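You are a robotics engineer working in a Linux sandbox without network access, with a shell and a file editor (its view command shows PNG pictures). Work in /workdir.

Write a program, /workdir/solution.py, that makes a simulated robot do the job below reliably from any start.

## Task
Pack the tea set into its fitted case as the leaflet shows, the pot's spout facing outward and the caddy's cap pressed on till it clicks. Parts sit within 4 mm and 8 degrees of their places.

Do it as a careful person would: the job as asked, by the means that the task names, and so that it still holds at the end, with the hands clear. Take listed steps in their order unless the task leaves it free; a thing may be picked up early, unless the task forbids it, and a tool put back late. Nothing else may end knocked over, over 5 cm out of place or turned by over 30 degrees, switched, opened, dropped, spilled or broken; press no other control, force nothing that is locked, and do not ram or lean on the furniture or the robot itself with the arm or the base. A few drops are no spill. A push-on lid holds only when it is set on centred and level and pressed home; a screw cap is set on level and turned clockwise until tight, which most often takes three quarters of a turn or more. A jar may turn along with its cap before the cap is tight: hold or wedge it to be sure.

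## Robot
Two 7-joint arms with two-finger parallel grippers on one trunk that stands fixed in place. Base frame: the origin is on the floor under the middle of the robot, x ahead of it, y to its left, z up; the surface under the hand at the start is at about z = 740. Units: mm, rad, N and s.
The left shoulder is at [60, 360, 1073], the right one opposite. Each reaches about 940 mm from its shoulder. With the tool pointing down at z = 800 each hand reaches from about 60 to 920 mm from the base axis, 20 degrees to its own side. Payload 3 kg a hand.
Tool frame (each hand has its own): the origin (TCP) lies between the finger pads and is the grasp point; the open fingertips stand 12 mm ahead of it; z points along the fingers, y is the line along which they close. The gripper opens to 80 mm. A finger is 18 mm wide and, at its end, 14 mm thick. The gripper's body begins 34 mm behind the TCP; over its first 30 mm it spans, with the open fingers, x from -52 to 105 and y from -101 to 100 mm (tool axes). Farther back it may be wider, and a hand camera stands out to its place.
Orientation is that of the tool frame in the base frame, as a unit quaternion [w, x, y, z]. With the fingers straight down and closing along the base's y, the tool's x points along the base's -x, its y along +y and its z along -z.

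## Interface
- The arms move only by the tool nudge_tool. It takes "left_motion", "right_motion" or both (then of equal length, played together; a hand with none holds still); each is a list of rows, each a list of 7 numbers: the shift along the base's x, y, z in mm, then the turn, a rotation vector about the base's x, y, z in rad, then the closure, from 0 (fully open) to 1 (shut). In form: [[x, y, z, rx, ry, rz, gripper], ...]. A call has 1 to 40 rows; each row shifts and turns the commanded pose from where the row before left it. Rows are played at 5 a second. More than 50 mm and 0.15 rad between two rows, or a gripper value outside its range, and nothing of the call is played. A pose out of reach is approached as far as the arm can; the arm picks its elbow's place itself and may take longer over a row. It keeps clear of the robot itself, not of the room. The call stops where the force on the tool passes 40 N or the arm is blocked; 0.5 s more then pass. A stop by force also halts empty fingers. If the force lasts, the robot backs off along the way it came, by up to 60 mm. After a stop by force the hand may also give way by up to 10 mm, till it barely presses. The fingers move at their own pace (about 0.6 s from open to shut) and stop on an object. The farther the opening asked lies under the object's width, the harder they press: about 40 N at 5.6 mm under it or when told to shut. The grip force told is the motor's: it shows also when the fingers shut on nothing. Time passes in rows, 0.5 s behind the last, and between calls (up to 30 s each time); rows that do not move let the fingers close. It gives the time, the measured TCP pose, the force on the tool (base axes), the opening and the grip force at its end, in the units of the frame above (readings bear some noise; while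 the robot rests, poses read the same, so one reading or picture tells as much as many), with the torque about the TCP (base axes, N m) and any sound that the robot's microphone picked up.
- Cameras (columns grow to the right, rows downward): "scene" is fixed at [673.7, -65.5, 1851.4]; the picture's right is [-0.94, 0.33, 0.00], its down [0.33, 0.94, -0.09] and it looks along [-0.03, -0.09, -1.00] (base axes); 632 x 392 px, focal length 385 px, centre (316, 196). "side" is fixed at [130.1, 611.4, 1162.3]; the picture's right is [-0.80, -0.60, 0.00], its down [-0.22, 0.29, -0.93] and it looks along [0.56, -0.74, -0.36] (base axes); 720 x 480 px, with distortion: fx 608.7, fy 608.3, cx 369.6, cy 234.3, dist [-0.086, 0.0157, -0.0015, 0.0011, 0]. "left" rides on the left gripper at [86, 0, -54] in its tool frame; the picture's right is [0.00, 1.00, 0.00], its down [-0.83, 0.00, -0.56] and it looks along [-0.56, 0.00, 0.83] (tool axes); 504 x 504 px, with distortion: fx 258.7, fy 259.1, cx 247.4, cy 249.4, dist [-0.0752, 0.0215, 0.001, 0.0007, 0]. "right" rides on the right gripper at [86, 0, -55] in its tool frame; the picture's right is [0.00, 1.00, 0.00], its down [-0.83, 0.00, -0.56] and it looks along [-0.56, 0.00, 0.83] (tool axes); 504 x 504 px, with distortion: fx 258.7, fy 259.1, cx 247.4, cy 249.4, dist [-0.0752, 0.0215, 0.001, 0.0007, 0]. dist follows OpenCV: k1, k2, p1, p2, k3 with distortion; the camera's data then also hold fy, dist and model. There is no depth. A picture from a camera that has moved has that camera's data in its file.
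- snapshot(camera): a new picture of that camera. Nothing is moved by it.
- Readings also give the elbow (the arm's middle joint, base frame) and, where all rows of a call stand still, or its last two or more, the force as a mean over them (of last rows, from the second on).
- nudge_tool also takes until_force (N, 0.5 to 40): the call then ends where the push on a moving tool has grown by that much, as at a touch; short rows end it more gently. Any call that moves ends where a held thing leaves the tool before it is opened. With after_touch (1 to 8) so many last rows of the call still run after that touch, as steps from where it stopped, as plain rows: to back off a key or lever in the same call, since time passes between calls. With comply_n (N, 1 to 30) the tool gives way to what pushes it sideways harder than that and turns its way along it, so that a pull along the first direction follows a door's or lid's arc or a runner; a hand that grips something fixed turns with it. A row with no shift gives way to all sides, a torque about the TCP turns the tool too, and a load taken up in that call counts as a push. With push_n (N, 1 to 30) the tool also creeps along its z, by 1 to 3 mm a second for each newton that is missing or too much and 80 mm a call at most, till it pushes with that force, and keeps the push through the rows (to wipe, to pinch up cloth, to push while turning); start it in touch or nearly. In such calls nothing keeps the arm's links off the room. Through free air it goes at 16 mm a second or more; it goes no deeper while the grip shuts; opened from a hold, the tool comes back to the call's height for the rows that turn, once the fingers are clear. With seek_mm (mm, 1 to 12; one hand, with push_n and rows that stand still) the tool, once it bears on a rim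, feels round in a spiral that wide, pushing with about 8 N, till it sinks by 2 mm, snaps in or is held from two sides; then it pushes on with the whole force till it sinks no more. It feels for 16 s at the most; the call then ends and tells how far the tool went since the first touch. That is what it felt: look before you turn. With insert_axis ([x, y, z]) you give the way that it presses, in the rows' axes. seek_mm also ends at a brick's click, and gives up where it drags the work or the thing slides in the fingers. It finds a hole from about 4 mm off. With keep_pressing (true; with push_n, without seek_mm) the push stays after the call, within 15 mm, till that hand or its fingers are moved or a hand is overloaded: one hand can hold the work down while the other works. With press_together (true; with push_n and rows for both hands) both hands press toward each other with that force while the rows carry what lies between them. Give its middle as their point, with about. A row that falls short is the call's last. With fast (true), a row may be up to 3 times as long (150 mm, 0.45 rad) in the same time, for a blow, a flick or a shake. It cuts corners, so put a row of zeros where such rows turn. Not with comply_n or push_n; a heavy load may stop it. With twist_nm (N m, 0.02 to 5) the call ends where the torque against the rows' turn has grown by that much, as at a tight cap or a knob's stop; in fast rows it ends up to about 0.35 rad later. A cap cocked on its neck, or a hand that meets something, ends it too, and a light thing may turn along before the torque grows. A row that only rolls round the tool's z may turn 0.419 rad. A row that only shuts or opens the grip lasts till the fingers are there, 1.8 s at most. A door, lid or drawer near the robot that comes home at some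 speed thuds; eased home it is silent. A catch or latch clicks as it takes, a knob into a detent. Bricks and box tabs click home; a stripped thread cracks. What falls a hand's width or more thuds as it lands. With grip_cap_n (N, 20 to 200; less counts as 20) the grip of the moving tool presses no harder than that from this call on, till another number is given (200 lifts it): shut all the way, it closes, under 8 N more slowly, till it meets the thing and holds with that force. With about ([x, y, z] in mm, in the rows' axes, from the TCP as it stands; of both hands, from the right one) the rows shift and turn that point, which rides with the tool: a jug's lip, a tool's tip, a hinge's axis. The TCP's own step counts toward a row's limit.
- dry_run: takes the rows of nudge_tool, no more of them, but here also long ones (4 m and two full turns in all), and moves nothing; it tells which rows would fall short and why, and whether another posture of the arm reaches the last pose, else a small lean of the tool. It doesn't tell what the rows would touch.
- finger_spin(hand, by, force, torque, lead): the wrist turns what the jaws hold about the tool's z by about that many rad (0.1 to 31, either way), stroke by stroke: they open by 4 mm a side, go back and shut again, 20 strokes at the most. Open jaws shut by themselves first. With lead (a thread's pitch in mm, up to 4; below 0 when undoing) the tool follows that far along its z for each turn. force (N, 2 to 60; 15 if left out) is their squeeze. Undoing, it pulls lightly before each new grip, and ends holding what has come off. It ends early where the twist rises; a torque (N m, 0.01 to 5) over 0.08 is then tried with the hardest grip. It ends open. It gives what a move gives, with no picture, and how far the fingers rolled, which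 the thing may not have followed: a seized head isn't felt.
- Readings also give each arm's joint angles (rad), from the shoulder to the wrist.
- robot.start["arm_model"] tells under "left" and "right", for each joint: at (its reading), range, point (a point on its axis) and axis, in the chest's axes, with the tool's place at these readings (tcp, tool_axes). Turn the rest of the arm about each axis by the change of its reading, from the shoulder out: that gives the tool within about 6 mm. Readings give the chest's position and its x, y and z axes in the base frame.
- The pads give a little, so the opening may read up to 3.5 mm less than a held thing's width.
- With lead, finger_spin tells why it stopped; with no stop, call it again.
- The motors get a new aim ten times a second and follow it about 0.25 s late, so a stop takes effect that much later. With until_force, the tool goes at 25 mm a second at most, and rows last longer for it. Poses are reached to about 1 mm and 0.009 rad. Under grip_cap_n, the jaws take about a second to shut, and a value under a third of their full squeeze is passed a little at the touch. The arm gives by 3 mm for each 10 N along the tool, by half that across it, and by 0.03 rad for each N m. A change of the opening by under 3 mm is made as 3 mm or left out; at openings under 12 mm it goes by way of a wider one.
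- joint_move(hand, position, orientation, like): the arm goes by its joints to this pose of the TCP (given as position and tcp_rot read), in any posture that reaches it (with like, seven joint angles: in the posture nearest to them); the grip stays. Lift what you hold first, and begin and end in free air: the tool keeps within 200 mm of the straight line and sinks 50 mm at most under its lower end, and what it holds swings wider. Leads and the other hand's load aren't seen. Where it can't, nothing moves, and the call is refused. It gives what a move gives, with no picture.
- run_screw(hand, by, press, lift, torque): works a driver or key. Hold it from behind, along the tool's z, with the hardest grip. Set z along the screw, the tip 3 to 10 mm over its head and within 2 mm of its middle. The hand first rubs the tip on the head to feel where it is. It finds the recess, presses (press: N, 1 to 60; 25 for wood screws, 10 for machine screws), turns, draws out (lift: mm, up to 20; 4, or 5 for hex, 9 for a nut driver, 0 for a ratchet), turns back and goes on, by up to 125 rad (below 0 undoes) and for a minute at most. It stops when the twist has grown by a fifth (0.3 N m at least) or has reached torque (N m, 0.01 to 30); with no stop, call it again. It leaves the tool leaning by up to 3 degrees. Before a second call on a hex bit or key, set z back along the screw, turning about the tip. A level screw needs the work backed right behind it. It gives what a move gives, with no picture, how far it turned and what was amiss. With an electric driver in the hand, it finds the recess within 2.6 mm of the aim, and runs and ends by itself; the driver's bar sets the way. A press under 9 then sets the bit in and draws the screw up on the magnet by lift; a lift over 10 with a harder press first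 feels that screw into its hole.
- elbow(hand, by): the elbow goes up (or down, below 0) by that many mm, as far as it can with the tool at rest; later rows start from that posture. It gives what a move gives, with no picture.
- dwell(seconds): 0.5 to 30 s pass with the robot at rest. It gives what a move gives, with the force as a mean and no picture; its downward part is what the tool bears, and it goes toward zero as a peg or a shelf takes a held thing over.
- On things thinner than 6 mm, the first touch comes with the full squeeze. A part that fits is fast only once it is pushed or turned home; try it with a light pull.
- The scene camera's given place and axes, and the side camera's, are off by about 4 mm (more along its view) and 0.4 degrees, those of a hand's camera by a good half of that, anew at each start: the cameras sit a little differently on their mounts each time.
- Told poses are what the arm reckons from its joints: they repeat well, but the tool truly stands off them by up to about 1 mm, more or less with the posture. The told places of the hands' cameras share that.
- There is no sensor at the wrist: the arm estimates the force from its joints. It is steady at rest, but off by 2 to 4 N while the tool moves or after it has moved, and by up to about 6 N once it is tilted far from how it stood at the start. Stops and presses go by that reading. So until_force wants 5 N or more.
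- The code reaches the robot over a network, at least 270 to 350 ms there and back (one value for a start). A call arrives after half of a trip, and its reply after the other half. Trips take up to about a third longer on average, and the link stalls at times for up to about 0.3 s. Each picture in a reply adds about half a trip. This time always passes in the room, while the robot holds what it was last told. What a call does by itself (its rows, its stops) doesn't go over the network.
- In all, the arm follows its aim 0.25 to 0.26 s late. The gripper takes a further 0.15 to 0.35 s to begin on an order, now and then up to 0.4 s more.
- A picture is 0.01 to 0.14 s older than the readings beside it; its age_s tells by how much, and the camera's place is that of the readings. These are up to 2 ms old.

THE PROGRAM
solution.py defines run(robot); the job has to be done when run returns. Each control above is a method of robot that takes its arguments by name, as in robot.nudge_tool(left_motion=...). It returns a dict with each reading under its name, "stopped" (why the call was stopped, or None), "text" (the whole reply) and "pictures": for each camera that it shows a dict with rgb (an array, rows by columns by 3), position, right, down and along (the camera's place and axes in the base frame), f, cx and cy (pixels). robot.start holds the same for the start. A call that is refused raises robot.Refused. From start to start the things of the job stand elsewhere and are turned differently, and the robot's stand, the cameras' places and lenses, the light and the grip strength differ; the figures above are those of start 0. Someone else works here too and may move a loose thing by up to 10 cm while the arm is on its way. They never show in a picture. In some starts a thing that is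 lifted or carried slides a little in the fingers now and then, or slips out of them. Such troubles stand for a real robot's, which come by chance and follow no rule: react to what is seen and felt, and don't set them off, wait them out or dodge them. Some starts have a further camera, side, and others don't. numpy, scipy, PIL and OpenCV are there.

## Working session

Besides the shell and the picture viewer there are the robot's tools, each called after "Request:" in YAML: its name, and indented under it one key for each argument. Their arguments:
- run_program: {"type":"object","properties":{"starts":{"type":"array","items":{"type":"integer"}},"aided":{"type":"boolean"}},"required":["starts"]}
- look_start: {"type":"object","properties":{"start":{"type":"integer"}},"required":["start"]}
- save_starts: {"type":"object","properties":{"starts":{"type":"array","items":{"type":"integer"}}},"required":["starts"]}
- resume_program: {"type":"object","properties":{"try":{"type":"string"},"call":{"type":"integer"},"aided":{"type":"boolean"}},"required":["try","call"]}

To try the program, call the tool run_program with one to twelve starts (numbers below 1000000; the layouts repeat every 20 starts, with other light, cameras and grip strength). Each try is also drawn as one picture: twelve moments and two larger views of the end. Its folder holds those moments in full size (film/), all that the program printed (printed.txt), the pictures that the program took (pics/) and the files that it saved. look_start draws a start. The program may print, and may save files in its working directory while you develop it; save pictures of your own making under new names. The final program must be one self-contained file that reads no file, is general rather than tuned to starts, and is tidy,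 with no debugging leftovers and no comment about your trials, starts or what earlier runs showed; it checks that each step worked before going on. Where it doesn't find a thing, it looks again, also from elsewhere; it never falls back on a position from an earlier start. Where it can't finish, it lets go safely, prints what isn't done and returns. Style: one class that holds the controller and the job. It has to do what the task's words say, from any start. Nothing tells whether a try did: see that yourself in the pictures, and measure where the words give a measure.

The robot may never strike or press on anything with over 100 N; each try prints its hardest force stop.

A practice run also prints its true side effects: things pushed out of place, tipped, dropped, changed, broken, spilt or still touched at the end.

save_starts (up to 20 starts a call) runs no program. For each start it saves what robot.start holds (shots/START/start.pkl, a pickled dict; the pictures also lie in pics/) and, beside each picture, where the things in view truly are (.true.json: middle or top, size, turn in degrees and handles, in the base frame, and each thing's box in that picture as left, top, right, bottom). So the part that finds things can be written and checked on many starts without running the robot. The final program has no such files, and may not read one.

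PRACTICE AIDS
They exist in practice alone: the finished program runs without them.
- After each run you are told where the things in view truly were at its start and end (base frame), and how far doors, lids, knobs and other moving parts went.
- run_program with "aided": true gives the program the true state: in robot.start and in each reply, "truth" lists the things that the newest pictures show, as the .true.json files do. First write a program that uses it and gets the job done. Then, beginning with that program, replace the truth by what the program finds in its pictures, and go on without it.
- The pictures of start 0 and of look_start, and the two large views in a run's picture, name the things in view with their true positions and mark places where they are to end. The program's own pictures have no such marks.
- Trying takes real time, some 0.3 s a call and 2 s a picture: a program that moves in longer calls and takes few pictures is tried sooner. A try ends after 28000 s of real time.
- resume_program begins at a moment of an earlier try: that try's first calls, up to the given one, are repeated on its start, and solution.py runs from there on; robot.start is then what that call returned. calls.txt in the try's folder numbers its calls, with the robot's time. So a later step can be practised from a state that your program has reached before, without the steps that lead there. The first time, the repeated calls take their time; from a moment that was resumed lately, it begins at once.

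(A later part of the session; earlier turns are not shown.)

```bash
cd /workdir; ./build.sh; awk 'length > 120' solution.py | wc -l; grep -c "^class " solution.py; python3 -m pyflakes solution.py 2>&1 | head; cat src/p1.py src/p2.py
```

```text
1930 solution.py
0
1
python3.13: No module named pyflakes
"""Packs the tea set into its fitted case in the order of the leaflet.

Lengths are in mm and poses are 4 x 4 matrices in the base frame. The parts and the case are found by
fitting their shapes to the edges in the hand cameras' pictures.
"""
from functools import cache
from itertools import islice, product
from types import SimpleNamespace as Record

import cv2
import numpy as np
from scipy.spatial import cKDTree
from scipy.spatial.transform import Rotation

X, Y, Z = np.eye(3)


# ---------------------------------------------------------------- poses

def pose(position=(0, 0, 0), rotation=None):
    matrix = np.eye(4)
    matrix[:3, 3] = position
    if rotation is not None:
        matrix[:3, :3] = rotation
    return matrix


def turn(axis, degrees):
    return Rotation.from_rotvec(np.radians(degrees) * np.asarray(axis, float)).as_matrix()


def carry(frame, points):
    return np.asarray(points, float) @ frame[:3, :3].T + frame[:3, 3]


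def inverse(frame):
    return pose(-frame[:3, :3].T @ frame[:3, 3], frame[:3, :3].T)


def twisted(frame, twist):
    """The frame shifted by twist[:3] and turned about its own origin by twist[3:]."""
    return pose(frame[:3, 3] + twist[:3], Rotation.from_rotvec(twist[3:]).as_matrix() @ frame[:3, :3])


def raised(frame, height):
    return pose(height * Z) @ frame


def twist_between(start, end):
    return np.r_[end[:3, 3] - start[:3, 3], Rotation.from_matrix(end[:3, :3] @ start[:3, :3].T).as_rotvec()]


def displacement(start, end):
    """How far, at the most, a point of a small part moves between two of its poses."""
    twist = twist_between(start, end)
    return np.linalg.norm(twist[:3]) + 30 * np.linalg.norm(twist[3:])


def unit(vectors):
    return vectors / (np.linalg.norm(vectors, axis=-1, keepdims=True) + 1e-12)


def angle_between(a, b):
    return np.degrees(np.arccos(np.clip(unit(a) @ unit(b), -1, 1)))


# ---------------------------------------------------------------- shapes

def ring(radius, count=40):
    angles = np.arange(count) * 2 * np.pi / count
    return radius * np.c_[np.cos(angles), np.sin(angles)]


def oblong(half_x, half_y):
    return np.array([(1, 1), (-1, 1), (-1, -1), (1, -1)]) * np.array([half_x, half_y], float)


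def rounded(half_x, half_y, radius):
    arc = np.radians([0, 22.5, 45, 67.5, 90])
    return np.vstack([np.array([sx * (half_x - radius), sy * (half_y - radius)])
                      + radius * np.c_[np.cos(arc + k * np.pi / 2), np.sin(arc + k * np.pi / 2)]
                      for k, (sx, sy) in enumerate([(1, 1), (-1, 1), (-1, -1), (1, -1)])])


def stack(levels):
    """Rings and paints from (outline, height, paint of the band that follows)."""
    return (np.array([np.c_[outline, np.full(len(outline), z)] for outline, z, _ in levels]),
            [paint for _, _, paint in levels[:-1]])


def lathe(profile):
    return stack([(ring(r), z, paint) for r, z, paint in profile])


def bar(sections):
    """A bar along x from (x, cross-section in y and z, paint of the stretch that follows)."""
    ends = [(x, 0 * outline + outline.mean(0), paint) for x, outline, paint in (sections[0], sections[-1])]
    rings, paints = stack([(outline, x, paint) for x, outline, paint in ends[:1] + sections + ends[1:]])
    return np.roll(rings, 1, 2), paints


def tube(path, paint):
    """A round tube in the xz plane from (x, z, radius)."""
    path = np.array(path, float)
    centres = np.c_[path[:, 0], np.zeros(len(path)), path[:, 1]]
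    across = np.cross(unit(np.gradient(centres, axis=0)), Y)
    circle = ring(1, 12)
    rings = centres[:, None] + path[:, 2, None, None] * (circle[:, :1] * Y + circle[:, 1:] * across[:, None])
    ends = np.repeat(centres[[0, -1], None], 12, 1)
    return np.concatenate([ends[:1], rings, ends[1:]]), [paint] * (len(path) + 1)


def subdivide(starts, ends, step):
    """Points along segments, with their directions, lengths and segment numbers."""
    lengths = np.linalg.norm(ends - starts, axis=1)
    counts = np.ceil(lengths / step - 0.01).astype(int)
    owner = np.repeat(np.arange(len(starts)), counts)
    share = (np.arange(len(owner)) - (np.cumsum(counts) - counts)[owner] + 0.5) / counts[owner]
    points = starts[owner] + share[:, None] * (ends - starts)[owner]
    return points, unit(ends - starts)[owner], lengths[owner] / counts[owner], owner


def solid(*pieces):
    """Triangles, surface samples and edge samples of lofted pieces."""
    triangles, edges, skin = [], [], []
    for rings, paints in pieces:
        after = np.roll(rings, -1, 1)
        a, b, c, d = rings[:-1], after[:-1], after[1:], rings[1:]
        areas = np.cross(c - a, d - b) / 2
        normals = unit(areas)
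        paints = np.repeat(np.array(paints)[:, None], rings.shape[1], 1)
        triangles += [np.stack(corners, 2).reshape(-1, 3, 3) for corners in ((a, b, c), (a, c, d))]
        for start, end, one, other, painted in (
                (rings[1:-1], after[1:-1], normals[:-1], normals[1:], paints[:-1] != paints[1:]),
                (a, d, np.roll(normals, 1, 1), normals, np.zeros(paints.shape, bool))):
            points, tangents, lengths, owner = subdivide(start.reshape(-1, 3), end.reshape(-1, 3), 4.0)
            one, other = one.reshape(-1, 3)[owner], other.reshape(-1, 3)[owner]
            crease = np.sum(one * other, 1) < np.cos(np.radians(50))
            edges.append((points, tangents, lengths, one, other, np.maximum(painted.ravel()[owner], 0.4 * crease)))
        near, _, _, face = subdivide(a.reshape(-1, 3), d.reshape(-1, 3), 4.0)
        far = near + (b - a + c - d).reshape(-1, 3)[face] / 2
        points, _, _, row = subdivide(near, far, 4.0)
        skin.append((points, normals.reshape(-1, 3)[face][row], paints.ravel()[face][row]))
    triangles = np.concatenate(triangles)
    facing = np.cross(triangles[:, 1] - triangles[:, 0], triangles[:, 2] - triangles[:, 0])
    keep = np.linalg.norm(facing, axis=1) > 1e-6
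    shape = Record(triangles=triangles[keep], facing=facing[keep])
    shape.points, shape.tangents, shape.lengths, shape.one, shape.other, shape.marked = map(np.concatenate, zip(*edges))
    shape.skin, shape.normals, shape.paints = map(np.concatenate, zip(*skin))
    shape.tree = cKDTree(shape.skin)
    shape.corners = np.unique(shape.triangles.reshape(-1, 3).round(2), axis=0)
    shape.middle = (shape.corners.min(0) + shape.corners.max(0)) / 2
    shape.radius = np.linalg.norm(shape.corners - shape.middle, axis=1).max()
    return shape


def hidden(shape, eye, points):
    """Which points the shape hides from the eye (all in the shape's frame)."""
    corners = shape.triangles - eye
    depth = np.einsum('ij,ij->i', corners[:, 0], shape.facing)
    corners, facing, depth = corners[depth < 0], shape.facing[depth < 0], depth[depth < 0]
    rays = points - eye
    inside = (rays * (1 - 1.0 / np.linalg.norm(rays, axis=1, keepdims=True))) @ facing.T < depth
    for k in range(3):
        inside &= rays @ np.cross(corners[:, k], corners[:, (k + 1) % 3]).T <= 0
    return inside.any(1)


def outline(shape, eye):
    """Numbers and weights of the edge samples that show from the eye (in the shape's frame)."""
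    rays = eye - shape.points
    one, other = np.einsum('ij,ij->i', rays, shape.one) > 0, np.einsum('ij,ij->i', rays, shape.other) > 0
    weights = np.where(one != other, 1.0, shape.marked * one)
    shown = np.flatnonzero(weights)
    shown = shown[~hidden(shape, eye, shape.points[shown] + 0.3 * unit(shape.one[shown] + shape.other[shown]))]
    spans = np.linalg.norm(np.cross(shape.tangents[shown], unit(rays[shown])), axis=1) * shape.lengths[shown]
    return shown, weights[shown] * spans


# ---------------------------------------------------------------- the tea set

TABLE_HEIGHT = 740.0
TRAY_THICKNESS = 9.0
CASE_HEIGHT = 38.0
CASE_TOP = TABLE_HEIGHT + TRAY_THICKNESS + CASE_HEIGHT
JUG_LIP = np.array([29.0, 0.0, 58.0])


def jug_shape():
    lip = 4.3 * np.clip(1 - np.abs((np.arange(40) * 9 + 180) % 360 - 180) / 30, 0, 1)[:, None] ** 1.5 * ring(1)
    return solid(stack([(ring(0), 0, 'green'), (ring(18.7), 0, 'green'), (ring(23.4), 43.5, 'green'),
                        (ring(25.3) + lip, 58, 'green'), (ring(22.5) + lip, 58, 'green'), (ring(21), 43.5, 'green'),
                        (ring(17.3), 5.2, 'shade'), (ring(0), 5.2, 'shade')]))


def tongs_shape():
    arm = [(-60, 1.35, 1.35), (-46.5, 2.15, 2.15), (-12, 5.1, 1.5), (45, 6.3, 1.6), (60, 4.5, 1.5)]
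    shape = solid(*[bar([(x, oblong(half, 7.5) + (side * y, 7.5), 'cane') for x, y, half in arm]) for side in (-1, 1)])
    sides = np.where(shape.normals[:, 1] * shape.skin[:, 1] < 0, 'cleft', 'brass')
    shape.paints = np.where(np.abs(shape.normals[:, 1]) > 0.5, sides, 'cane')
    return shape


def brush_shape():
    sections = [(-55, 5.5, 6, 'bamboo'), (-52, 7, 7.5, 'bamboo'), (16, 7, 7.5, 'bamboo'), (18, 6.4, 6.4, 'brass'),
                (25.3, 6.4, 6.4, 'bristle'), (54.5, 6.2, 6.2, 'bristle')]
    return solid(bar([(x, rounded(wide, high, 2.6) + (0, 7.5), paint) for x, wide, high, paint in sections]))


SHAPES = {
    'pot': solid(
        lathe([(0, 0, 'clay'), (26, 0, 'clay'), (29.7, 3, 'clay'), (29.6, 45.4, 'clay'), (27.6, 51.3, 'clay'),
               (17.8, 52.3, 'clay'), (17.4, 48.2, 'shade'), (25.7, 43.7, 'shade'), (0, 4, 'shade')]),
        tube([(28.2, 23.2, 5.3), (35.2, 25.2, 5.1), (40.7, 31.2, 4.6), (43.2, 40.2, 4.2), (49.2, 49.4, 3.6)], 'clay'),
        tube([(x, z, 2.9) for x, z in [(-28, 43.7), (-40, 45.7), (-46.3, 42.7), (-49.7, 35.2), (-48.5, 24.5),
                                       (-40, 16), (-28, 14.5)]], 'clay')),
    'jug': jug_shape(),
    'caddy': solid(lathe([(0, 0, 'blue'), (22, 0, 'blue'), (22, 48.2, 'brass'), (21.1, 50.5, 'brass'),
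                          (18.6, 60.1, 'brass'), (18.1, 60.1, 'shade'), (19.9, 44.8, 'shade'), (0, 43, 'shade')])),
    'cap': solid(lathe([(0, 13, 'blue'), (20, 13, 'blue'), (21, 0, 'blue'), (22.3, 0, 'blue'), (22.3, 13.6, 'blue'),
                        (21.3, 15.2, 'blue'), (0, 15.2, 'blue')])),
    'sieve': solid(lathe([(0, 0, 'steel'), (15.1, 0, 'steel'), (21.5, 13, 'bamboo'), (27, 13, 'bamboo'),
                          (27.2, 22.2, 'bamboo'), (22.4, 22.2, 'bamboo'), (19.5, 12.3, 'steel'), (14.3, 1.3, 'steel'),
                          (0, 1.3, 'steel')])),
    'infuser': solid(lathe([(0, 0, 'steel'), (16.2, 0, 'steel'), (16.9, 29.8, 'steel'), (20.4, 29.8, 'steel'),
                            (20.7, 38.3, 'steel'), (16.8, 38.3, 'steel'), (13.4, 1.6, 'steel'), (0, 1.6, 'steel')])),
    'lid': solid(lathe([(0, 0, 'clay'), (14.8, 0, 'clay'), (14.5, 6.7, 'clay'), (20.8, 6.7, 'clay'),
                        (21.2, 9.1, 'clay'), (5.9, 12.9, 'clay'), (6.6, 22.6, 'clay'), (3.8, 23.7, 'clay'),
                        (0, 24.2, 'clay')])),
    'cup': solid(lathe([(0, 0, 'green'), (14.5, 0, 'green'), (25, 36, 'glaze'), (23.8, 36, 'glaze'),
                        (14.7, 2.5, 'glaze'), (0, 2.5, 'glaze')])),
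    'saucer': solid(
        stack([(rounded(0, 0, 0), 0, 'bamboo'), (rounded(25, 25, 6.5), 0, 'bamboo'),
               (rounded(25, 25, 6.5), 8, 'bamboo'), (rounded(0, 0, 0), 8, 'bamboo')]),
        lathe([(19.1, 7.9, 'bamboo'), (19.1, 8.1, 'bamboo'), (17.5, 8.1, 'bamboo'), (17.5, 7.9, 'bamboo')])),
    'tongs': tongs_shape(),
    'brush': brush_shape(),
}

BARS = ('tongs', 'brush')
ROUND = 360


def traits(hold, reach, rests, symmetry=ROUND, azimuths=range(0, 360, 15), lookalikes=((0, 180),)):
    """What the finder and the hands need to know of a kind of part.

    hold: the height at which the pads take it; reach: how far the fingertips pass that point;
    rests: the tilts at which it lies still; symmetry: how many turns about its z leave it as it was;
    azimuths: the sides from which it can be taken; lookalikes: (yaw, roll) of poses that look much the same.
    """
    return Record(hold=hold, reach=reach, rests=rests, symmetry=symmetry, azimuths=azimuths, lookalikes=lookalikes)


ACROSS_SPOUT = [side + off for side in (0, 180) for off in (0, -15, 15, -30, 30)]
KINDS = {
    'cup': traits(36, 6.5, (0, 74, 180)),
    'jug': traits(57, 9, (0, 83, 180), 1, ACROSS_SPOUT, [(yaw, 0) for yaw in range(20, 360, 20)] + [(0, 180)]),
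    'lid': traits(20, 5, (0, 137)),
    'pot': traits(41, 6, (0, 90, -90, 180), 1, ACROSS_SPOUT, [(180, 0), (0, 180), (180, 180)]),
    'cap': traits(8, 5, (0, 180)),
    'caddy': traits(43, 7, (0, 90, 180)),
    'saucer': traits(5, 3.5, (0, 180), 4, (0, 90, 180, 270)),
    'sieve': traits(18, 3.5, (0, 180)),
    'brush': traits(12, 3, (0,), 1, (0, 180), [(180, 0)]),
    'infuser': traits(34.5, 3.5, (0, 82, 180)),
    'tongs': traits(12, 3, (0,), 1, (0, 180), [(180, 0)]),
}

# The case's frame lies in the middle of the foam's top, the pot's pocket at +x and +y.
CASE_OUTLINE = oblong(102, 150)
FOAM_OUTLINE = oblong(97.1, 145.1)
POCKETS = [ring(30.5) + (52, 75), oblong(6.2, 55.3) + (52, 75), ring(22.5) + (52, -28), ring(22.9) + (52, -100),
           ring(23.5) + (-19.2, 102), ring(23.5) + (-19.2, 36),
           oblong(26, 26) + (-19.2, -68), oblong(11.9, 48) + (-19.2, -68),
           oblong(9, 61) + (-76.2, 68), oblong(18, 15) + (-76.2, 68),
           oblong(8, 56) + (-76.2, -70), oblong(18, 15) + (-76.2, -70)]
TRAY_OUTLINE = oblong(128.5, 418)
TABLE_OUTLINE = oblong(400, 600) + (15, 0)
LEAFLET_OUTLINE = oblong(155, 210)
LEAFLET_SLOPE = 60


def step(kind, place, seat, depth, yaw=0, onto=None):
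    """A part's place in the case's frame: x and y, the height of its foot and how deep it is let in.

    A part that goes onto another is placed from that one's foot; onto is that one's number in STEPS.
    """
    return Record(kind=kind, frame=pose((*place, seat), turn(Z, yaw)), depth=depth, onto=onto)


STEPS = [step('caddy', (52, -100), -28, 28), step('jug', (52, -28), -28, 28, -90), step('pot', (52, 75), -28, 28, 90),
         step('sieve', (0, 0), 45, 13, onto=1), step('infuser', (0, 0), 22.3, 29.5, onto=2),
         step('lid', (0, 0), 31, 7, onto=4), step('cap', (0, 0), 48, 12, onto=0),
         step('cup', (-19.2, 102), -28, 28), step('cup', (-19.2, 36), -28, 28),
         step('cup', (0, 0), 9.7, 26.3, onto=7), step('cup', (0, 0), 9.7, 26.3, onto=8),
         *[step('saucer', (-19.2, -68), -depth, depth) for depth in (28, 20, 12, 4)],
         step('tongs', (-76.2, 68), -12, 12, -90), step('brush', (-76.2, -70), -12, 12, -90)]
JUG_STEP, SIEVE_STEP = 1, 3


def depth_in(polygon, points):
    """How far the points lie inside a convex, anticlockwise polygon (below 0: outside)."""
    inward = unit(np.roll(polygon, -1, 0) - polygon)[:, ::-1] * [-1, 1]
    return (points[:, :2] @ inward.T - np.sum(polygon * inward, 1)).min(1)


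def depth_in_pockets(points):
    return np.max([depth_in(pocket, points) for pocket in POCKETS], 0)


def plate(border, holes, paint, step):
    """A flat, level shape with holes."""
    corners = [np.c_[polygon, np.zeros(len(polygon))] for polygon in [border] + holes]
    points, tangents, lengths, _ = subdivide(np.vstack(corners), np.vstack([np.roll(c, -1, 0) for c in corners]), 4.0)
    skin = np.array(list(product(*[np.arange(-half + 1, half, step) for half in border[0]], [0.0])))
    for hole in holes:
        keep = depth_in(hole, points) < 0.5
        points, tangents, lengths, skin = points[keep], tangents[keep], lengths[keep], skin[depth_in(hole, skin) < 0]
    up = np.tile(Z, (len(points), 1))
    return Record(triangles=np.zeros((0, 3, 3)), facing=np.zeros((0, 3)), points=points, tangents=tangents,
                  lengths=lengths, one=up, other=up, marked=np.ones(len(points)), skin=skin,
                  normals=np.tile(Z, (len(skin), 1)), paints=np.full(len(skin), paint), corners=corners[0],
                  middle=np.zeros(3), radius=np.linalg.norm(border[0]))


CASE = plate(FOAM_OUTLINE, POCKETS, 'foam', 4.0)
TRAY = plate(TRAY_OUTLINE, [], 'tray', 7.0)
LEAFLET = plate(LEAFLET_OUTLINE, [], 'paper', 10.0)
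```

```bash
cd /workdir; cat src/p3.py
```

```text
# ---------------------------------------------------------------- the hand

FINGERTIP = 12.0
FULL_GAP = 80.0


def hand_boxes(narrow, wide):
    """Boxes (low and high corner, tool frame) round the hand with its fingers anywhere between two gaps."""
    boxes = [[(-21, -103, -70), (21, 103, -34)], [(-24, -105, -112), (24, 105, -70)],
             [(-53, -15, -84), (-21, 15, -43)], [(70, -15, -84), (108, 15, -45)], [(21, -7, -100), (70, 7, -66)],
             [(-50, -100, -155), (70, 100, -112)], [(-55, -55, -270), (55, 55, -155)]]
    for half, inner, outer, back, front in [(9, 0, 14, -3, FINGERTIP), (9.5, 0, 18, -9, -3),
                                            (10.5, 8, 22, -15, -9), (10.5, 10, 26, -34, -15)]:
        boxes += [[(-half, narrow / 2 + inner, back), (half, wide / 2 + outer, front)],
                  [(-half, -wide / 2 - outer, back), (half, -narrow / 2 - inner, front)]]
    return np.array(boxes, float)


def box_corners(boxes):
    return np.asarray(boxes)[..., list(product((0, 1), repeat=3)), range(3)].reshape(-1, 3)


# ---------------------------------------------------------------- pictures

def make_view(picture, tool, camera, gap, foam):
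    """A hand camera's picture with its edge strengths and the pixels that the hand leaves free."""
    rgb = picture['rgb'].astype(np.float32)
    smooth = cv2.GaussianBlur(rgb, (0, 0), 0.7)
    light = cv2.GaussianBlur(rgb.mean(2), (0, 0), 4) + 25
    channels = smooth @ np.array([[0.33, 0.9, 0.4], [0.33, -0.9, 0.4], [0.33, 0, -0.8]], np.float32)
    gx, gy = (cv2.Scharr(channels, -1, *order) / (32 * light[..., None]) for order in ((1, 0), (0, 1)))
    view = Record(rgb=smooth, tensor=np.dstack([(gx * gx).sum(2), (gx * gy).sum(2), (gy * gy).sum(2)]),
                  tool=tool, camera=camera, foam=np.float32(foam),
                  focal=np.array([picture['f'], picture.get('fy', picture['f'])]),
                  centre=np.array([picture['cx'], picture['cy']]), dist=np.array(picture.get('dist', np.zeros(5))))
    view.free = np.zeros(rgb.shape[:2], np.uint8)
    view.free[4:-4, 4:-4] = 1
    boxes = hand_boxes(gap, gap)
    for box in [boxes[0], *boxes[7:]]:
        corners = box_corners(box)
        points = np.vstack([corners, subdivide(corners[[0, 1, 4, 5]], corners[[2, 3, 6, 7]], 20.0)[0]])
        cv2.fillConvexPoly(view.free, cv2.convexHull(project(view, carry(tool, points)).astype(np.int32)), 0)
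    view.free = cv2.erode(view.free, np.ones((7, 7), np.uint8))
    return view


def camera_pose(picture):
    axes = np.array([picture[key] for key in ('right', 'down', 'along')], float).T
    return pose(picture['position'], Rotation.from_matrix(axes).as_matrix())


def project(view, points):
    local = (points - view.camera[:3, 3]) @ view.camera[:3, :3]
    depth = np.maximum(local[..., 2], 1e-3)
    x, y = np.clip(local[..., 0] / depth, -3, 3), np.clip(local[..., 1] / depth, -3, 3)
    k1, k2, p1, p2, _ = view.dist
    r2 = x * x + y * y
    scale = 1 + r2 * (k1 + k2 * r2)
    return np.stack([x * scale + 2 * p1 * x * y + p2 * (r2 + 2 * x * x),
                     y * scale + p1 * (r2 + 2 * y * y) + 2 * p2 * x * y], -1) * view.focal + view.centre


def sample(image, pixels):
    pixels = pixels.astype(np.float32)
    return cv2.remap(image, pixels[..., 0], pixels[..., 1], cv2.INTER_LINEAR)


def contrast(tensor, normals):
    """Strength of the picture's edges across the given normals, less that along them."""
    nx, ny = normals[..., 0], normals[..., 1]
    across = tensor[..., 0] * nx * nx + 2 * tensor[..., 1] * nx * ny + tensor[..., 2] * ny * ny
    return np.sqrt(np.maximum(across - 3 * (tensor[..., 0] + tensor[..., 2] - across), 0))


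def sureness(strengths):
    return strengths ** 2 / (strengths ** 2 + 0.018 ** 2)


def match_edges(view, points, tangents, reach):
    """For model edge points: the offset of the picture's edge (px), its strength and px per mm."""
    pixels = project(view, points)
    along = unit(project(view, points + 0.5 * tangents) - pixels)
    normals = along[:, ::-1] * [-1, 1]
    steps = np.arange(-np.ceil(2 * reach) - 1, np.ceil(2 * reach) + 1.1, 1.0)
    lines = pixels[:, None] + steps[:, None] * normals[:, None]
    tensor = sum(sample(view.tensor, lines + side * along[:, None]) for side in (-1.2, 0, 1.2)) / 3
    profile = contrast(tensor, normals[:, None])
    before, middle, after = profile[:, :-2], profile[:, 1:-1], profile[:, 2:]
    peak = (middle > before) & (middle >= after)
    offsets = steps[1:-1] + np.where(peak, 0.5 * (after - before) / np.maximum(2 * middle - before - after, 1e-9), 0)
    best = np.argmax(peak * np.sqrt(middle) * np.exp(-0.5 * (offsets / reach) ** 2), 1)
    rows = np.arange(len(points))
    slopes = 10 * np.sum((project(view, points + 0.1 * np.eye(3)[:, None]) - pixels) * normals, 2).T
    return offsets[rows, best], (peak * middle)[rows, best], slopes


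def look_up(image, pixels):
    pixels = np.rint(pixels).astype(int)
    return image[np.clip(pixels[..., 1], 0, image.shape[0] - 1), np.clip(pixels[..., 0], 0, image.shape[1] - 1)]


def in_sight(view, points, blockers):
    """Which points show in the view past the hand and the blockers, a list of (shape, frame)."""
    eye = view.camera[:3, 3]
    shown = look_up(view.free, project(view, points)) > 0
    rays = unit(points - eye)
    for shape, frame in blockers:
        local_eye, local = carry(inverse(frame), eye), carry(inverse(frame), points)
        if shape is CASE:
            below = np.flatnonzero(shown & (local[:, 2] < -0.5))
            crossing = local_eye + (local[below] - local_eye) * (local_eye[2] / (local_eye[2] - local[below, 2:]))
            inside = depth_in(CASE_OUTLINE, local[below]) > 0
            shown[below] = np.where(inside, depth_in_pockets(crossing) > 1, depth_in(CASE_OUTLINE, crossing) < -1)
        else:
            near = np.linalg.norm(np.cross(carry(frame, shape.middle) - eye, rays), axis=1) < shape.radius
            near = np.flatnonzero(shown & near)
            if len(near):
                shown[near] = ~hidden(shape, local_eye, local[near])
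    return shown


def edges_in_sight(view, shape, frame, blockers):
    """Numbers and weights of the shape's edge samples that show in the view."""
    if np.linalg.norm(project(view, carry(frame, shape.middle)) - view.centre) > 330 + 2 * shape.radius:
        return np.zeros(0, int), np.zeros(0)
    numbers, weights = outline(shape, carry(inverse(frame), view.camera[:3, 3]))
    shown = in_sight(view, carry(frame, shape.points[numbers]), blockers)
    return numbers[shown], weights[shown]


def edge_equations(view, shape, frame, numbers, weights, reach):
    """Rows (px per twist of the frame), offsets (px) and weights of the edge samples' matches."""
    points = carry(frame, shape.points[numbers])
    offsets, strengths, slopes = match_edges(view, points, shape.tangents[numbers] @ frame[:3, :3].T, reach)
    trust = sureness(strengths) / (1 + (2 * offsets / max(reach, 1.5)) ** 2)
    return np.c_[slopes, np.cross(points - frame[:3, 3], slopes)], offsets, weights * trust / 4


def fit(shape, frame, views, spread, reaches, blockers=(), expected=None, axes=np.eye(3)):
    """The shape's pose that matches the views' edges.

    spread is how far (mm, degrees) it may lie from the expected pose along and about the given axes.
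    """
    expected = frame if expected is None else expected
    scaled = np.kron(np.eye(2), axes.T) / np.r_[spread[:3], np.radians(spread[3:])][:, None]
    prior = scaled.T @ scaled
    for step, reach in enumerate(reaches):
        if step % 2 == 0:
            sights = [(view, *edges_in_sight(view, shape, frame, blockers)) for view in views]
        matrix, vector = prior.copy(), prior @ twist_between(frame, expected)
        for view, numbers, weights in sights:
            if len(numbers):
                rows, offsets, trust = edge_equations(view, shape, frame, numbers, weights, reach)
                matrix += rows.T @ (rows * trust[:, None])
                vector += rows.T @ (offsets * trust)
        frame = twisted(frame, np.linalg.solve(matrix, vector))
    return frame


def align_case(case, view):
    """The pose near the given one at which the case matches the view best."""
    best = Record(edges=-1)
    for shift in sorted(product(range(-12, 13, 6), range(-12, 13, 6), (-9, 0, 9)), key=np.linalg.norm):
        frame = fit(CASE, pose(shift) @ case, [view], (8, 8, 8, 0.5, 0.5, 2), (5, 4, 3, 2, 1.5, 1))
        edges = support(CASE, frame, [view]).edges
        if edges > best.edges:
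            best = Record(edges=edges, frame=frame)
        if edges > 0.8:
            break
    return best.frame


def calibrate(views, case, doubt):
    """The case's pose and the error of the camera's mount that make the views agree.

    doubt is how far the case may lie from the given pose. Each view has a small error of its own besides.
    """
    told = [view.camera for view in views]
    prior = 1 / np.r_[doubt, 1e-4, 1e-4, 1, 2.5, 2.5, 4, [0.005] * 3, ([0.4] * 3 + [0.0007] * 3) * len(views)] ** 2
    errors = [inverse(view.camera) @ case @ inverse(align_case(case, view)) @ view.camera for view in views]
    first, state = case, np.concatenate([np.zeros(12)] + [twist_between(pose(), error) for error in errors])
    for reach in (2, 2, 2, 1.5, 1, 1, 1):
        matrix, vector = np.diag(prior), -prior * state
        for k, view in enumerate(views):
            own = slice(12 + 6 * k, 18 + 6 * k)
            view.camera = told[k] @ twisted(pose(), state[6:12] + state[own])
            numbers, weights = edges_in_sight(view, CASE, case, ())
            if len(numbers):
                moves, offsets, trust = edge_equations(view, CASE, case, numbers, weights, reach)
                turns = moves[:, 3:] + np.cross(case[:3, 3] - view.camera[:3, 3], moves[:, :3])
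                rows = np.zeros((len(moves), len(prior)))
                rows[:, :6] = moves
                rows[:, 6:12] = rows[:, own] = -np.c_[moves[:, :3] @ told[k][:3, :3], turns @ told[k][:3, :3]]
                matrix += rows.T @ (rows * trust[:, None])
                vector += rows.T @ (offsets * trust)
        state += np.linalg.solve(matrix, vector)
        case = twisted(first, state[:6])
    return case, twisted(pose(), state[6:12])
```

```bash
cd /workdir; cat src/p4.py
```

```text
# ---------------------------------------------------------------- finding things

# Tints, less the foam's tint in the same camera: mean and spread.
PAINTS = {'foam': [(0, 0, 0), (0.14, 0.14, 0.6)], 'paper': [(-0.82, 0.02, 1.2), (0.1, 0.12, 0.4)],
          'clay': [(-0.4, -0.12, 0.1), (0.07, 0.08, 0.55)], 'green': [(-1.02, -0.05, 0.3), (0.09, 0.1, 0.8)],
          'glaze': [(-0.84, 0.01, 0.7), (0.08, 0.08, 0.6)], 'blue': [(-1.2, 0.65, -0.3), (0.3, 0.25, 0.7)],
          'brass': [(-0.55, -0.65, 0.2), (0.12, 0.3, 0.8)], 'steel': [(-0.74, 0, 0.3), (0.1, 0.16, 0.7)],
          'bamboo': [(-0.59, -0.38, 0.65), (0.08, 0.11, 0.45)], 'cane': [(-0.52, -0.42, 0.7), (0.08, 0.12, 0.4)],
          'cleft': [(-0.33, -0.9, -0.3), (0.17, 0.25, 0.7)],
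          'bristle': [(-0.66, -0.07, 0), (0.09, 0.12, 0.5)], 'shade': [(-0.7, -0.1, -0.3), (0.5, 0.5, 1.0)]}
GREEN_NOT_BAMBOO = np.array([-1, 1.55, 0])
USUAL_FOAM = np.array([0.9, -0.2, 3.85])
EDGE_DIRECTIONS = 8
TILE = 36.0
LEAN = 20
LEAST_SUPPORT, GOOD_SUPPORT = 0.4, 0.62
# How far aside and how high the foot of a part may be that has caught on the rim of its place.
CATCHES = ((3, 0), (0, 6), (0, 12), (6, 6), (9, 9), (12, 12))


def tint(rgb):
    """log(red / green), log(blue / green) and log(brightness)."""
    return np.log(rgb + 4) @ np.array([[1, 0, 1 / 3], [-1, -1, 1 / 3], [0, 1, 1 / 3]], np.float32)


def likeness(tints, paint):
    mean, spread = np.array(PAINTS[paint], np.float32)
    return 1 / (1 + (np.sum(((tints - mean) / spread) ** 2, -1) / 4) ** 2)


def facing_skin(shape, eye, count):
    """Numbers of up to count surface samples that face the eye (in the shape's frame)."""
    numbers = np.flatnonzero(np.sum(unit(eye - shape.skin) * shape.normals, 1) > 0.35)
    numbers = numbers[np.linspace(0, len(numbers) - 1, min(count, len(numbers))).astype(int)]
    return numbers[~hidden(shape, eye, shape.skin[numbers])]


def tints_of(view, shape, frame, blockers, count):
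    """The tints that the view shows at surface samples of the shape, and the paints of these."""
    numbers = facing_skin(shape, carry(inverse(frame), view.camera[:3, 3]), count)
    numbers = numbers[in_sight(view, carry(frame, shape.skin[numbers]), blockers)]
    return tint(look_up(view.rgb, project(view, carry(frame, shape.skin[numbers])))) - view.foam, shape.paints[numbers]


def support(shape, frame, views, blockers=(), odds=1.0):
    """How well the views bear out a shape at a pose: shares of matching edges and colour, mm of edge seen."""
    seen, matched, colours = 1e-6, 0.0, []
    for view in views:
        numbers, weights = edges_in_sight(view, shape, frame, blockers)
        if len(numbers):
            offsets, strengths, slopes = match_edges(view, carry(frame, shape.points[numbers]),
                                                     shape.tangents[numbers] @ frame[:3, :3].T, 1.5)
            slack = 0.6 + 0.4 * np.linalg.norm(slopes, axis=1)
            matched += weights @ (sureness(strengths) * np.exp(-0.5 * (offsets / slack) ** 2))
            seen += weights.sum()
            tints, paints = tints_of(view, shape, frame, blockers, 60)
            colours += [likeness(tints[paints == paint], paint) for paint in set(paints)]
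    colour = np.concatenate(colours).mean() if colours else 0.0
    return Record(edges=matched / seen, colour=colour, seen=seen,
                  score=odds * matched / (seen + 15) * min(1, 0.15 + 1.15 * colour))


def best_plate(shape, paint, frames, views):
    """The frame at which the plate covers its paint in the views and has none of it round its border."""
    border = subdivide(shape.corners, np.roll(shape.corners, -1, 0), 20.0)[0]
    inside = shape.skin[np.random.default_rng(0).choice(len(shape.skin), 150)]
    points = np.vstack([border * 0.95, inside, border * 1.1])
    signs = np.r_[np.ones(len(border) + len(inside)), -np.ones(len(border)) * 2]
    frames = np.array(frames)
    world = points @ frames[:, :3, :3].transpose(0, 2, 1) + frames[:, None, :3, 3]
    scores = sum(look_up((likeness(tint(view.rgb) - view.foam, paint) - 0.3) * view.free, project(view, world)) @ signs
                 for view in views)
    return frames[np.argmax(scores)]


def match_case(case, views):
    """The pose within about 100 mm and 35 degrees of the given one at which the case covers the views' foam."""
    for shifts, yaws in ((np.arange(-96, 97, 12), np.arange(-32, 33, 8)), (np.arange(-12, 13, 3), np.arange(-8, 9, 2))):
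        frames = [case @ pose((x, y, 0), turn(Z, yaw)) for x, y, yaw in product(shifts, shifts, yaws)]
        case = best_plate(CASE, 'foam', frames, views)
    return case


def spot_case(view):
    """The case's rough pose, or None where the view does not show it."""
    points = np.array(list(product(np.arange(250, 1000, 5), np.arange(-600, 600, 5), [CASE_TOP])))
    foam = look_up(likeness(tint(view.rgb) - view.foam, 'foam') * view.free, project(view, points)) > 0.5
    if foam.sum() < 500:
        return None
    case = match_case(pose(np.median(points[foam], 0)), [view])
    case = align_case(fit(CASE, case, [view], (20, 20, 1, 1e-4, 1e-4, 5), (6, 6, 4, 3, 2, 2)), view)
    level = pose((*case[:2, 3], CASE_TOP), turn(Z, np.degrees(np.arctan2(case[1, 0], case[0, 0]))))
    return level if support(CASE, case, [view]).edges > 0.55 else None


def find_bench(case, views):
    """The case with the tray under it and the leaflet behind it."""
    tray = fit(TRAY, case @ pose((6.5, 0, -CASE_HEIGHT)), views, (20, 20, 0.001, 1e-4, 1e-4, 3), (10, 8, 6, 4, 2, 2),
               [(CASE, case)])
    slope = pose(rotation=turn(Y, -LEAFLET_SLOPE)) @ pose(LEAFLET_OUTLINE[0, 0] * X)
    feet = [case @ pose((x, y, -CASE_HEIGHT - TRAY_THICKNESS), turn(Z, yaw))
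            for x, y, yaw in product(range(130, 260, 10), range(-180, 181, 15), range(-12, 13, 4))]
    leaflet = best_plate(LEAFLET, 'paper', [foot @ slope for foot in feet], views)
    return Record(case=case, tray=tray, leaflet=fit(LEAFLET, leaflet, views, (10, 10, 3, 1, 1, 4), (10, 8, 6, 4, 2, 2)))


def standing(kind, rotation):
    """The pose in which a part so turned touches a level surface with its middle over the origin."""
    shape = SHAPES[kind]
    return pose([*-(rotation @ shape.middle)[:2], -(shape.corners @ rotation[2]).min()], rotation)


@cache
def likely_poses(kind, fallen):
    """Groups of poses over the origin: those in which the part rests or, if it has fallen, any at all."""
    if fallen:
        turns, lifts = Rotation.random(2400, 0).as_matrix(), np.linspace(-28, 40, 2400)
        return np.split(np.array([raised(standing(kind, each), lift) for each, lift in zip(turns, lifts)]), 6)
    symmetry, groups = KINDS[kind].symmetry, []
    yaw_step = (240 if kind in BARS else 600) / SHAPES[kind].radius
    for tilt in KINDS[kind].rests + ((LEAN,) if symmetry == ROUND else ()):
        yaws = np.arange(0, 360 / (symmetry if tilt % 180 == 0 else 1), yaw_step)
        frames = np.array([standing(kind, turn(Z, yaw) @ turn(X, tilt)) for yaw in yaws])
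        groups += np.array_split(frames, 4 if LEAN < abs(tilt) < 180 or kind in BARS else 1)
    return groups


@cache
def template(kind, direction):
    """Edge samples, their tangents, surface samples and their paints' numbers as seen from a direction."""
    shape = SHAPES[kind]
    eye = shape.middle + 270 * unit(np.array(direction, float))
    numbers, weights = outline(shape, eye)
    numbers = numbers[np.searchsorted(np.cumsum(weights), (np.arange(40) + 0.5) / 40 * weights.sum())]
    skin = facing_skin(shape, eye, 60)
    skin = skin[np.linspace(0, len(skin) - 1, 16).astype(int)]
    return (np.vstack([shape.points[numbers], shape.skin[skin]]), shape.tangents[numbers],
            [list(PAINTS).index(paint) for paint in shape.paints[skin]])


def evidence(view, plain):
    """Maps (0 to 255) of how well each pixel bears out an edge of each direction, and then each paint."""
    normals = ring(1, 2 * EDGE_DIRECTIONS)[:EDGE_DIRECTIONS].astype(np.float32)
    ceiling = np.where(cv2.erode(plain, np.ones((3, 3))), 1, 0.3).astype(np.float32)
    edges = [cv2.dilate(sureness(contrast(view.tensor, normal) / 1.5), np.ones((3, 3))) for normal in normals]
    edges = [np.minimum(cv2.GaussianBlur(edge, (0, 0), 1.2), ceiling) for edge in edges]
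    tints = tint(cv2.blur(view.rgb, (3, 3))) - view.foam
    return (255 * np.where(view.free, edges + [likeness(tints, paint) for paint in PAINTS], 0.3)).astype(np.uint8)


def match_templates(view, maps, kind, frames, steps):
    """Scores of a kind of part in one view, for each of the frames shifted by each of the steps."""
    eyes = np.einsum('ni,nij->nj', view.camera[:3, 3] - frames[:, :3, 3], frames[:, :3, :3]) - SHAPES[kind].middle
    points, tangents, paints = map(np.array, zip(*[template(kind, tuple(direction))
                                                   for direction in np.rint(5 * unit(eyes)).astype(int).tolist()]))
    points, tangents = (vectors @ frames[:, :3, :3].transpose(0, 2, 1) for vectors in (points, tangents))
    points += frames[:, None, :3, 3]
    pixels = project(view, points)
    along = project(view, points[:, :40] + tangents) - pixels[:, :40]
    directions = np.rint(np.arctan2(along[..., 0], -along[..., 1]) / np.pi * EDGE_DIRECTIONS).astype(int)
    layers = np.hstack([directions % EDGE_DIRECTIONS, EDGE_DIRECTIONS + paints])
    middle = points.mean((0, 1))
    shifts = np.rint(project(view, middle + steps) - project(view, middle)).astype(int) @ [1, maps.shape[2]]
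    pixels = np.rint(pixels).astype(int)
    places = np.ravel_multi_index((layers, pixels[..., 1], pixels[..., 0]), maps.shape, mode='clip')
    values = maps.take(places[..., None] + shifts, mode='clip')
    return values[:, :40].mean(1) / 255 * (0.2 + 0.8 * values[:, 40:].mean(1) / 255)


def proposals(views, plain, kinds, spots, bench, fallen):
    """Roughly placed parts that rest near the spots; edges count where the views in plain are free."""
    maps = [evidence(view, other.free) for view, other in zip(views, plain)]
    pixels = [project(view, spots + 15 * Z) for view in views]
    chosen = [best_views(views, spot + 15 * Z, 3) for spot in spots]
    grid = np.array(list(product(*[np.arange(1.5 - TILE / 2, TILE / 2, 3)] * 2, [0])))

    def peaks(layers, blur, window):
        """For each view, the strongest patch of the layers near each spot."""
        return np.array([look_up(cv2.dilate(cv2.blur(each[layers].max(0), (blur, blur)), np.ones((window, window))), at)
                         for each, at in zip(maps, pixels)]) / 255

    busy = peaks(slice(EDGE_DIRECTIONS), 31, 31)
    for kind in kinds:
        paints = set(SHAPES[kind].paints) - {'shade'}
        coloured = peaks([EDGE_DIRECTIONS + list(PAINTS).index(paint) for paint in paints], 9, 55)
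        for number, (spot, seeing) in enumerate(zip(spots, chosen)):
            if seeing and busy[seeing, number].mean() > 0.3 and coloured[seeing, number].mean() > 0.45:
                steps = grid + (ground(bench, spot + grid) - spot[2])[:, None] * Z
                for group in likely_poses(kind, fallen):
                    frames = pose(spot) @ group
                    scores = np.mean([match_templates(views[k], maps[k], kind, frames, steps) for k in seeing], 0)
                    frame, step = np.unravel_index(np.argmax(scores), scores.shape)
                    yield Record(kind=kind, frame=pose(steps[step]) @ frames[frame], score=scores[frame, step])


def middle_of(part):
    return carry(part.frame, SHAPES[part.kind].middle)


def tilt_of(frame):
    return angle_between(frame[:3, 2], Z)


def best_views(views, point, count):
    """Numbers of the views that show the point best."""
    offsets = [np.linalg.norm(project(view, point) - view.centre) for view in views]
    costs = [np.linalg.norm(view.camera[:3, 3] - point) * (1 + (off / 300) ** 2) for view, off in zip(views, offsets)]
    return [k for k in np.argsort(costs) if look_up(views[k].free, project(views[k], point))][:count]


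def floor(bench, points):
    """Height of the table or the tray under the points."""
    return bench.tray[2, 3] - TRAY_THICKNESS * (depth_in(TRAY_OUTLINE, carry(inverse(bench.tray), points)) < 0)


def depth_in_case(bench, points):
    return depth_in(CASE_OUTLINE, carry(inverse(bench.case), points))


def on_table(bench, point):
    return depth_in(TABLE_OUTLINE, carry(inverse(bench.tray), [point]))[0] > 15


def ground(bench, points):
    """Height of the table, the tray or the case under the points."""
    return np.where(depth_in_case(bench, points) > 0, bench.case[2, 3], floor(bench, points))


def spots_round(bench, centre, reach):
    """Points on the bench, a tile apart, within a reach (along x and y) of a centre and clear of the leaflet."""
    lines = [middle + np.arange(-half, half + 1, TILE) for middle, half in zip(centre, reach)]
    spots = np.array(list(product(*lines, [0])))
    spots[:, 2] = ground(bench, spots)
    on_leaflet = carry(inverse(bench.leaflet), spots)
    return spots[(on_leaflet[:, 2] > 10) | (np.abs(on_leaflet[:, 1]) > LEAFLET_OUTLINE[0, 1] + 20)]


def tipped_to(frame, tilt, centre):
    """The frame turned the shortest way about its point centre till its z stands at the tilt."""
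    rotation = turn(unit(np.cross(frame[:3, 2], Z)), tilt_of(frame) - tilt) @ frame[:3, :3]
    return pose(carry(frame, centre) - rotation @ centre, rotation)


def nearest_rest(kind, tilt):
    return min(np.abs(KINDS[kind].rests), key=lambda rest: abs(rest - tilt))


def rested(kind, frame, bench):
    """The nearest pose in which the part lies still on a level surface."""
    shape = SHAPES[kind]
    frame = tipped_to(frame, nearest_rest(kind, tilt_of(frame)), shape.middle)
    corners = carry(frame, shape.corners)
    return pose(Z * (ground(bench, carry(frame, [shape.middle]))[0] - corners[:, 2].min())) @ frame


def refine(kind, frame, views, blockers, bench, reaches=(5, 4, 3, 2, 1.5, 1.5)):
    """A part fitted to the views from a rough pose: lying still, unless it clearly leans on something."""
    shape = SHAPES[kind]
    still = fit(shape, rested(kind, frame, bench), views, (10, 10, 0.6, 0.1, 0.1, 15), reaches, blockers)
    leaning = fit(shape, frame, views, (10, 10, 5, 10, 10, 15), reaches, blockers)
    corners = carry(leaning, shape.corners)
    afloat = abs(np.min(corners[:, 2] - ground(bench, corners))) > 4 and depth_in_case(bench, corners).max() < 0
    fits = [Record(kind=kind, frame=each, still=each is still, support=support(shape, each, views, blockers, odds))
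            for each, odds in ((still, 1.0), (leaning, 0.7 if afloat else 0.9))]
    return max(fits, key=lambda part: part.support.score)


def lookalikes(kind, frame):
    """The pose itself and the turned or upended ones in which the part looks much the same."""
    centre = pose(SHAPES[kind].middle * Z)
    return [frame @ centre @ pose(rotation=turn(Z, yaw) @ turn(X, roll)) @ inverse(centre)
            for yaw, roll in [(0, 0), *KINDS[kind].lookalikes]]


def polish(part, views, blockers, bench):
    """The best fit near a part's pose; several views also decide between the poses that look alike."""
    def best(frames):
        fits = [refine(part.kind, frame, views, blockers, bench, (4, 3, 2, 1.5)) for frame in frames]
        return max(fits + [part], key=lambda each: each.support.score * (1 + 0.06 * each.frame[2, 2]))

    spread = np.r_[4, 4, 2, np.full(3, 4 / SHAPES[part.kind].radius)]
    jolts = np.random.default_rng(0).normal(0, spread, (3, 5, 6))
    for stage in range(4):
        if stage % 3 == 0 and len(views) > 1:
            part = best(lookalikes(part.kind, part.frame))
        if stage % 3 == 0 and part.kind in BARS:
            part = best([part.frame @ pose(shift * X) for shift in (-24, -16, -8, 8, 16, 24)])
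        if part.support.score > GOOD_SUPPORT or stage == 3:
            return part
        part = best([twisted(part.frame, jolt) for jolt in jolts[stage]])


def fit_at_goal(kind, goal, views, blockers):
    """The support and the pose of a part that sits at a goal, is turned there, or has caught on the rim."""
    def fitted(start, spread, odds):
        frame = fit(SHAPES[kind], start, views, spread, (5, 4, 3, 2, 1.5, 1.5), blockers)
        return support(SHAPES[kind], frame, views, blockers, odds), frame

    turned = [each for each in lookalikes(kind, goal)[1:] if tilt_of(each) < 90]
    fits = [fitted(goal, (2, 2, 2, 2, 2, 4), 1.0)] + [fitted(each, (2, 2, 2, 2, 2, 4), 0.92) for each in turned]
    if max(seen.edges for seen, _ in fits) < 0.8:
        for side, (shift, rise) in product(np.c_[ring(1, 8), np.zeros(8)], CATCHES):
            tilt = np.degrees(np.arctan2(rise, (SHAPES[kind].corners @ side).max()))
            start = goal @ pose(shift * side + rise * Z, turn(np.cross(side, Z), tilt))
            fits.append(fitted(start, (5, 5, 4, 8, 8, 6), 0.85))
    return max(fits, key=lambda each: each[0].score)


def lip_turn(view, jug):
    """By how many degrees a jug is turned from a pose, going by the green that shows from above round its sieve."""
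    angles, radii = np.radians(np.arange(-45, 46)), JUG_LIP[0] + np.linspace(-2, 2, 9)[:, None]
    spots = np.stack(np.broadcast_arrays(radii * np.cos(angles), radii * np.sin(angles), JUG_LIP[2]), -1)
    tints = tint(sample(view.rgb, project(view, carry(jug, spots)))) - view.foam
    green = np.maximum(tints @ GREEN_NOT_BAMBOO - 0.4, 0).sum(0)
    return np.degrees(green @ angles / (green.sum() + 0.2))


def overlaps(part, others):
    """Whether much of the part's surface touches or enters one of the others."""
    shape = SHAPES[part.kind]
    points = carry(part.frame, shape.skin[::len(shape.skin) // 60])
    for other in others:
        if np.linalg.norm(middle_of(other) - middle_of(part)) < shape.radius + SHAPES[other.kind].radius:
            gaps = SHAPES[other.kind].tree.query(carry(inverse(other.frame), points), distance_upper_bound=6)[0]
            if np.mean(gaps < 6) > 0.25:
                return True
    return False


def without_bench(view, bench):
    """The view less the long edges of the tray, the case and the leaflet, which could pass for a part's."""
    free = view.free.copy()
    for frame, border, z in [(bench.tray, TRAY_OUTLINE, 0), (bench.tray, TRAY_OUTLINE, -TRAY_THICKNESS),
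                             (bench.case, CASE_OUTLINE, 0), (bench.case, CASE_OUTLINE, -CASE_HEIGHT),
                             (bench.case, FOAM_OUTLINE, 0), (bench.leaflet, LEAFLET_OUTLINE, 0)]:
        corners = carry(frame, np.c_[border, np.full(len(border), z)])
        points = subdivide(corners, np.roll(corners, -1, 0), 10.0)[0]
        cv2.polylines(free, [np.rint(project(view, points)).astype(np.int32)], True, 0, 3)
    return Record(**{**vars(view), 'free': free})


def search(wanted, views, spots, known, bench, fallen=False):
    """Parts of the wanted kinds (a list with one entry for each part) that lie near the spots."""
    masked = [without_bench(view, bench) for view in views]
    rough = list(proposals(views, masked, set(wanted), spots, bench, fallen))
    blockers = [(CASE, bench.case)] + [(SHAPES[part.kind], part.frame) for part in known]
    found, doubtful = [], []

    def looks_at(part):
        return [masked[k] for k in best_views(views, middle_of(part), 4)]

    def room_for(part):
        middle = middle_of(part)
        return (wanted.count(part.kind) > sum(other.kind == part.kind for other in found) and on_table(bench, middle)
                and abs(depth_in_case(bench, [middle])[0]) > 8 and not overlaps(part, known + found))

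    def consider(part):
        part = polish(part, looks_at(part), blockers, bench)
        if part.support.score > LEAST_SUPPORT and room_for(part):
            found.append(part)
            blockers.append((SHAPES[part.kind], part.frame))

    for kind in KINDS:
        tried = []
        for part in sorted((each for each in rough if each.kind == kind), key=lambda each: -each.score)[:300]:
            repeats = sum(np.linalg.norm(middle_of(other) - middle_of(part)) < 25
                          and angle_between(other.frame[:3, 2], part.frame[:3, 2]) < 45 for other in tried)
            if part.score > 0.25 and len(tried) < 30 + 4 * wanted.count(kind) and repeats < 3 and room_for(part):
                tried.append(part)
                part = refine(kind, part.frame, looks_at(part), blockers, bench)
                if part.support.score > GOOD_SUPPORT:
                    consider(part)
                else:
                    doubtful.append(part)
    for part in sorted(doubtful, key=lambda each: -each.support.score):
        if part.support.score > 0.25 and room_for(part):
            consider(part)
    return found
```

```bash
cd /workdir; rm -rf src_045; cp -r src src_045; cp solution.py final_045.py; grep -c "dev only" solution.py
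```

```text
0
```

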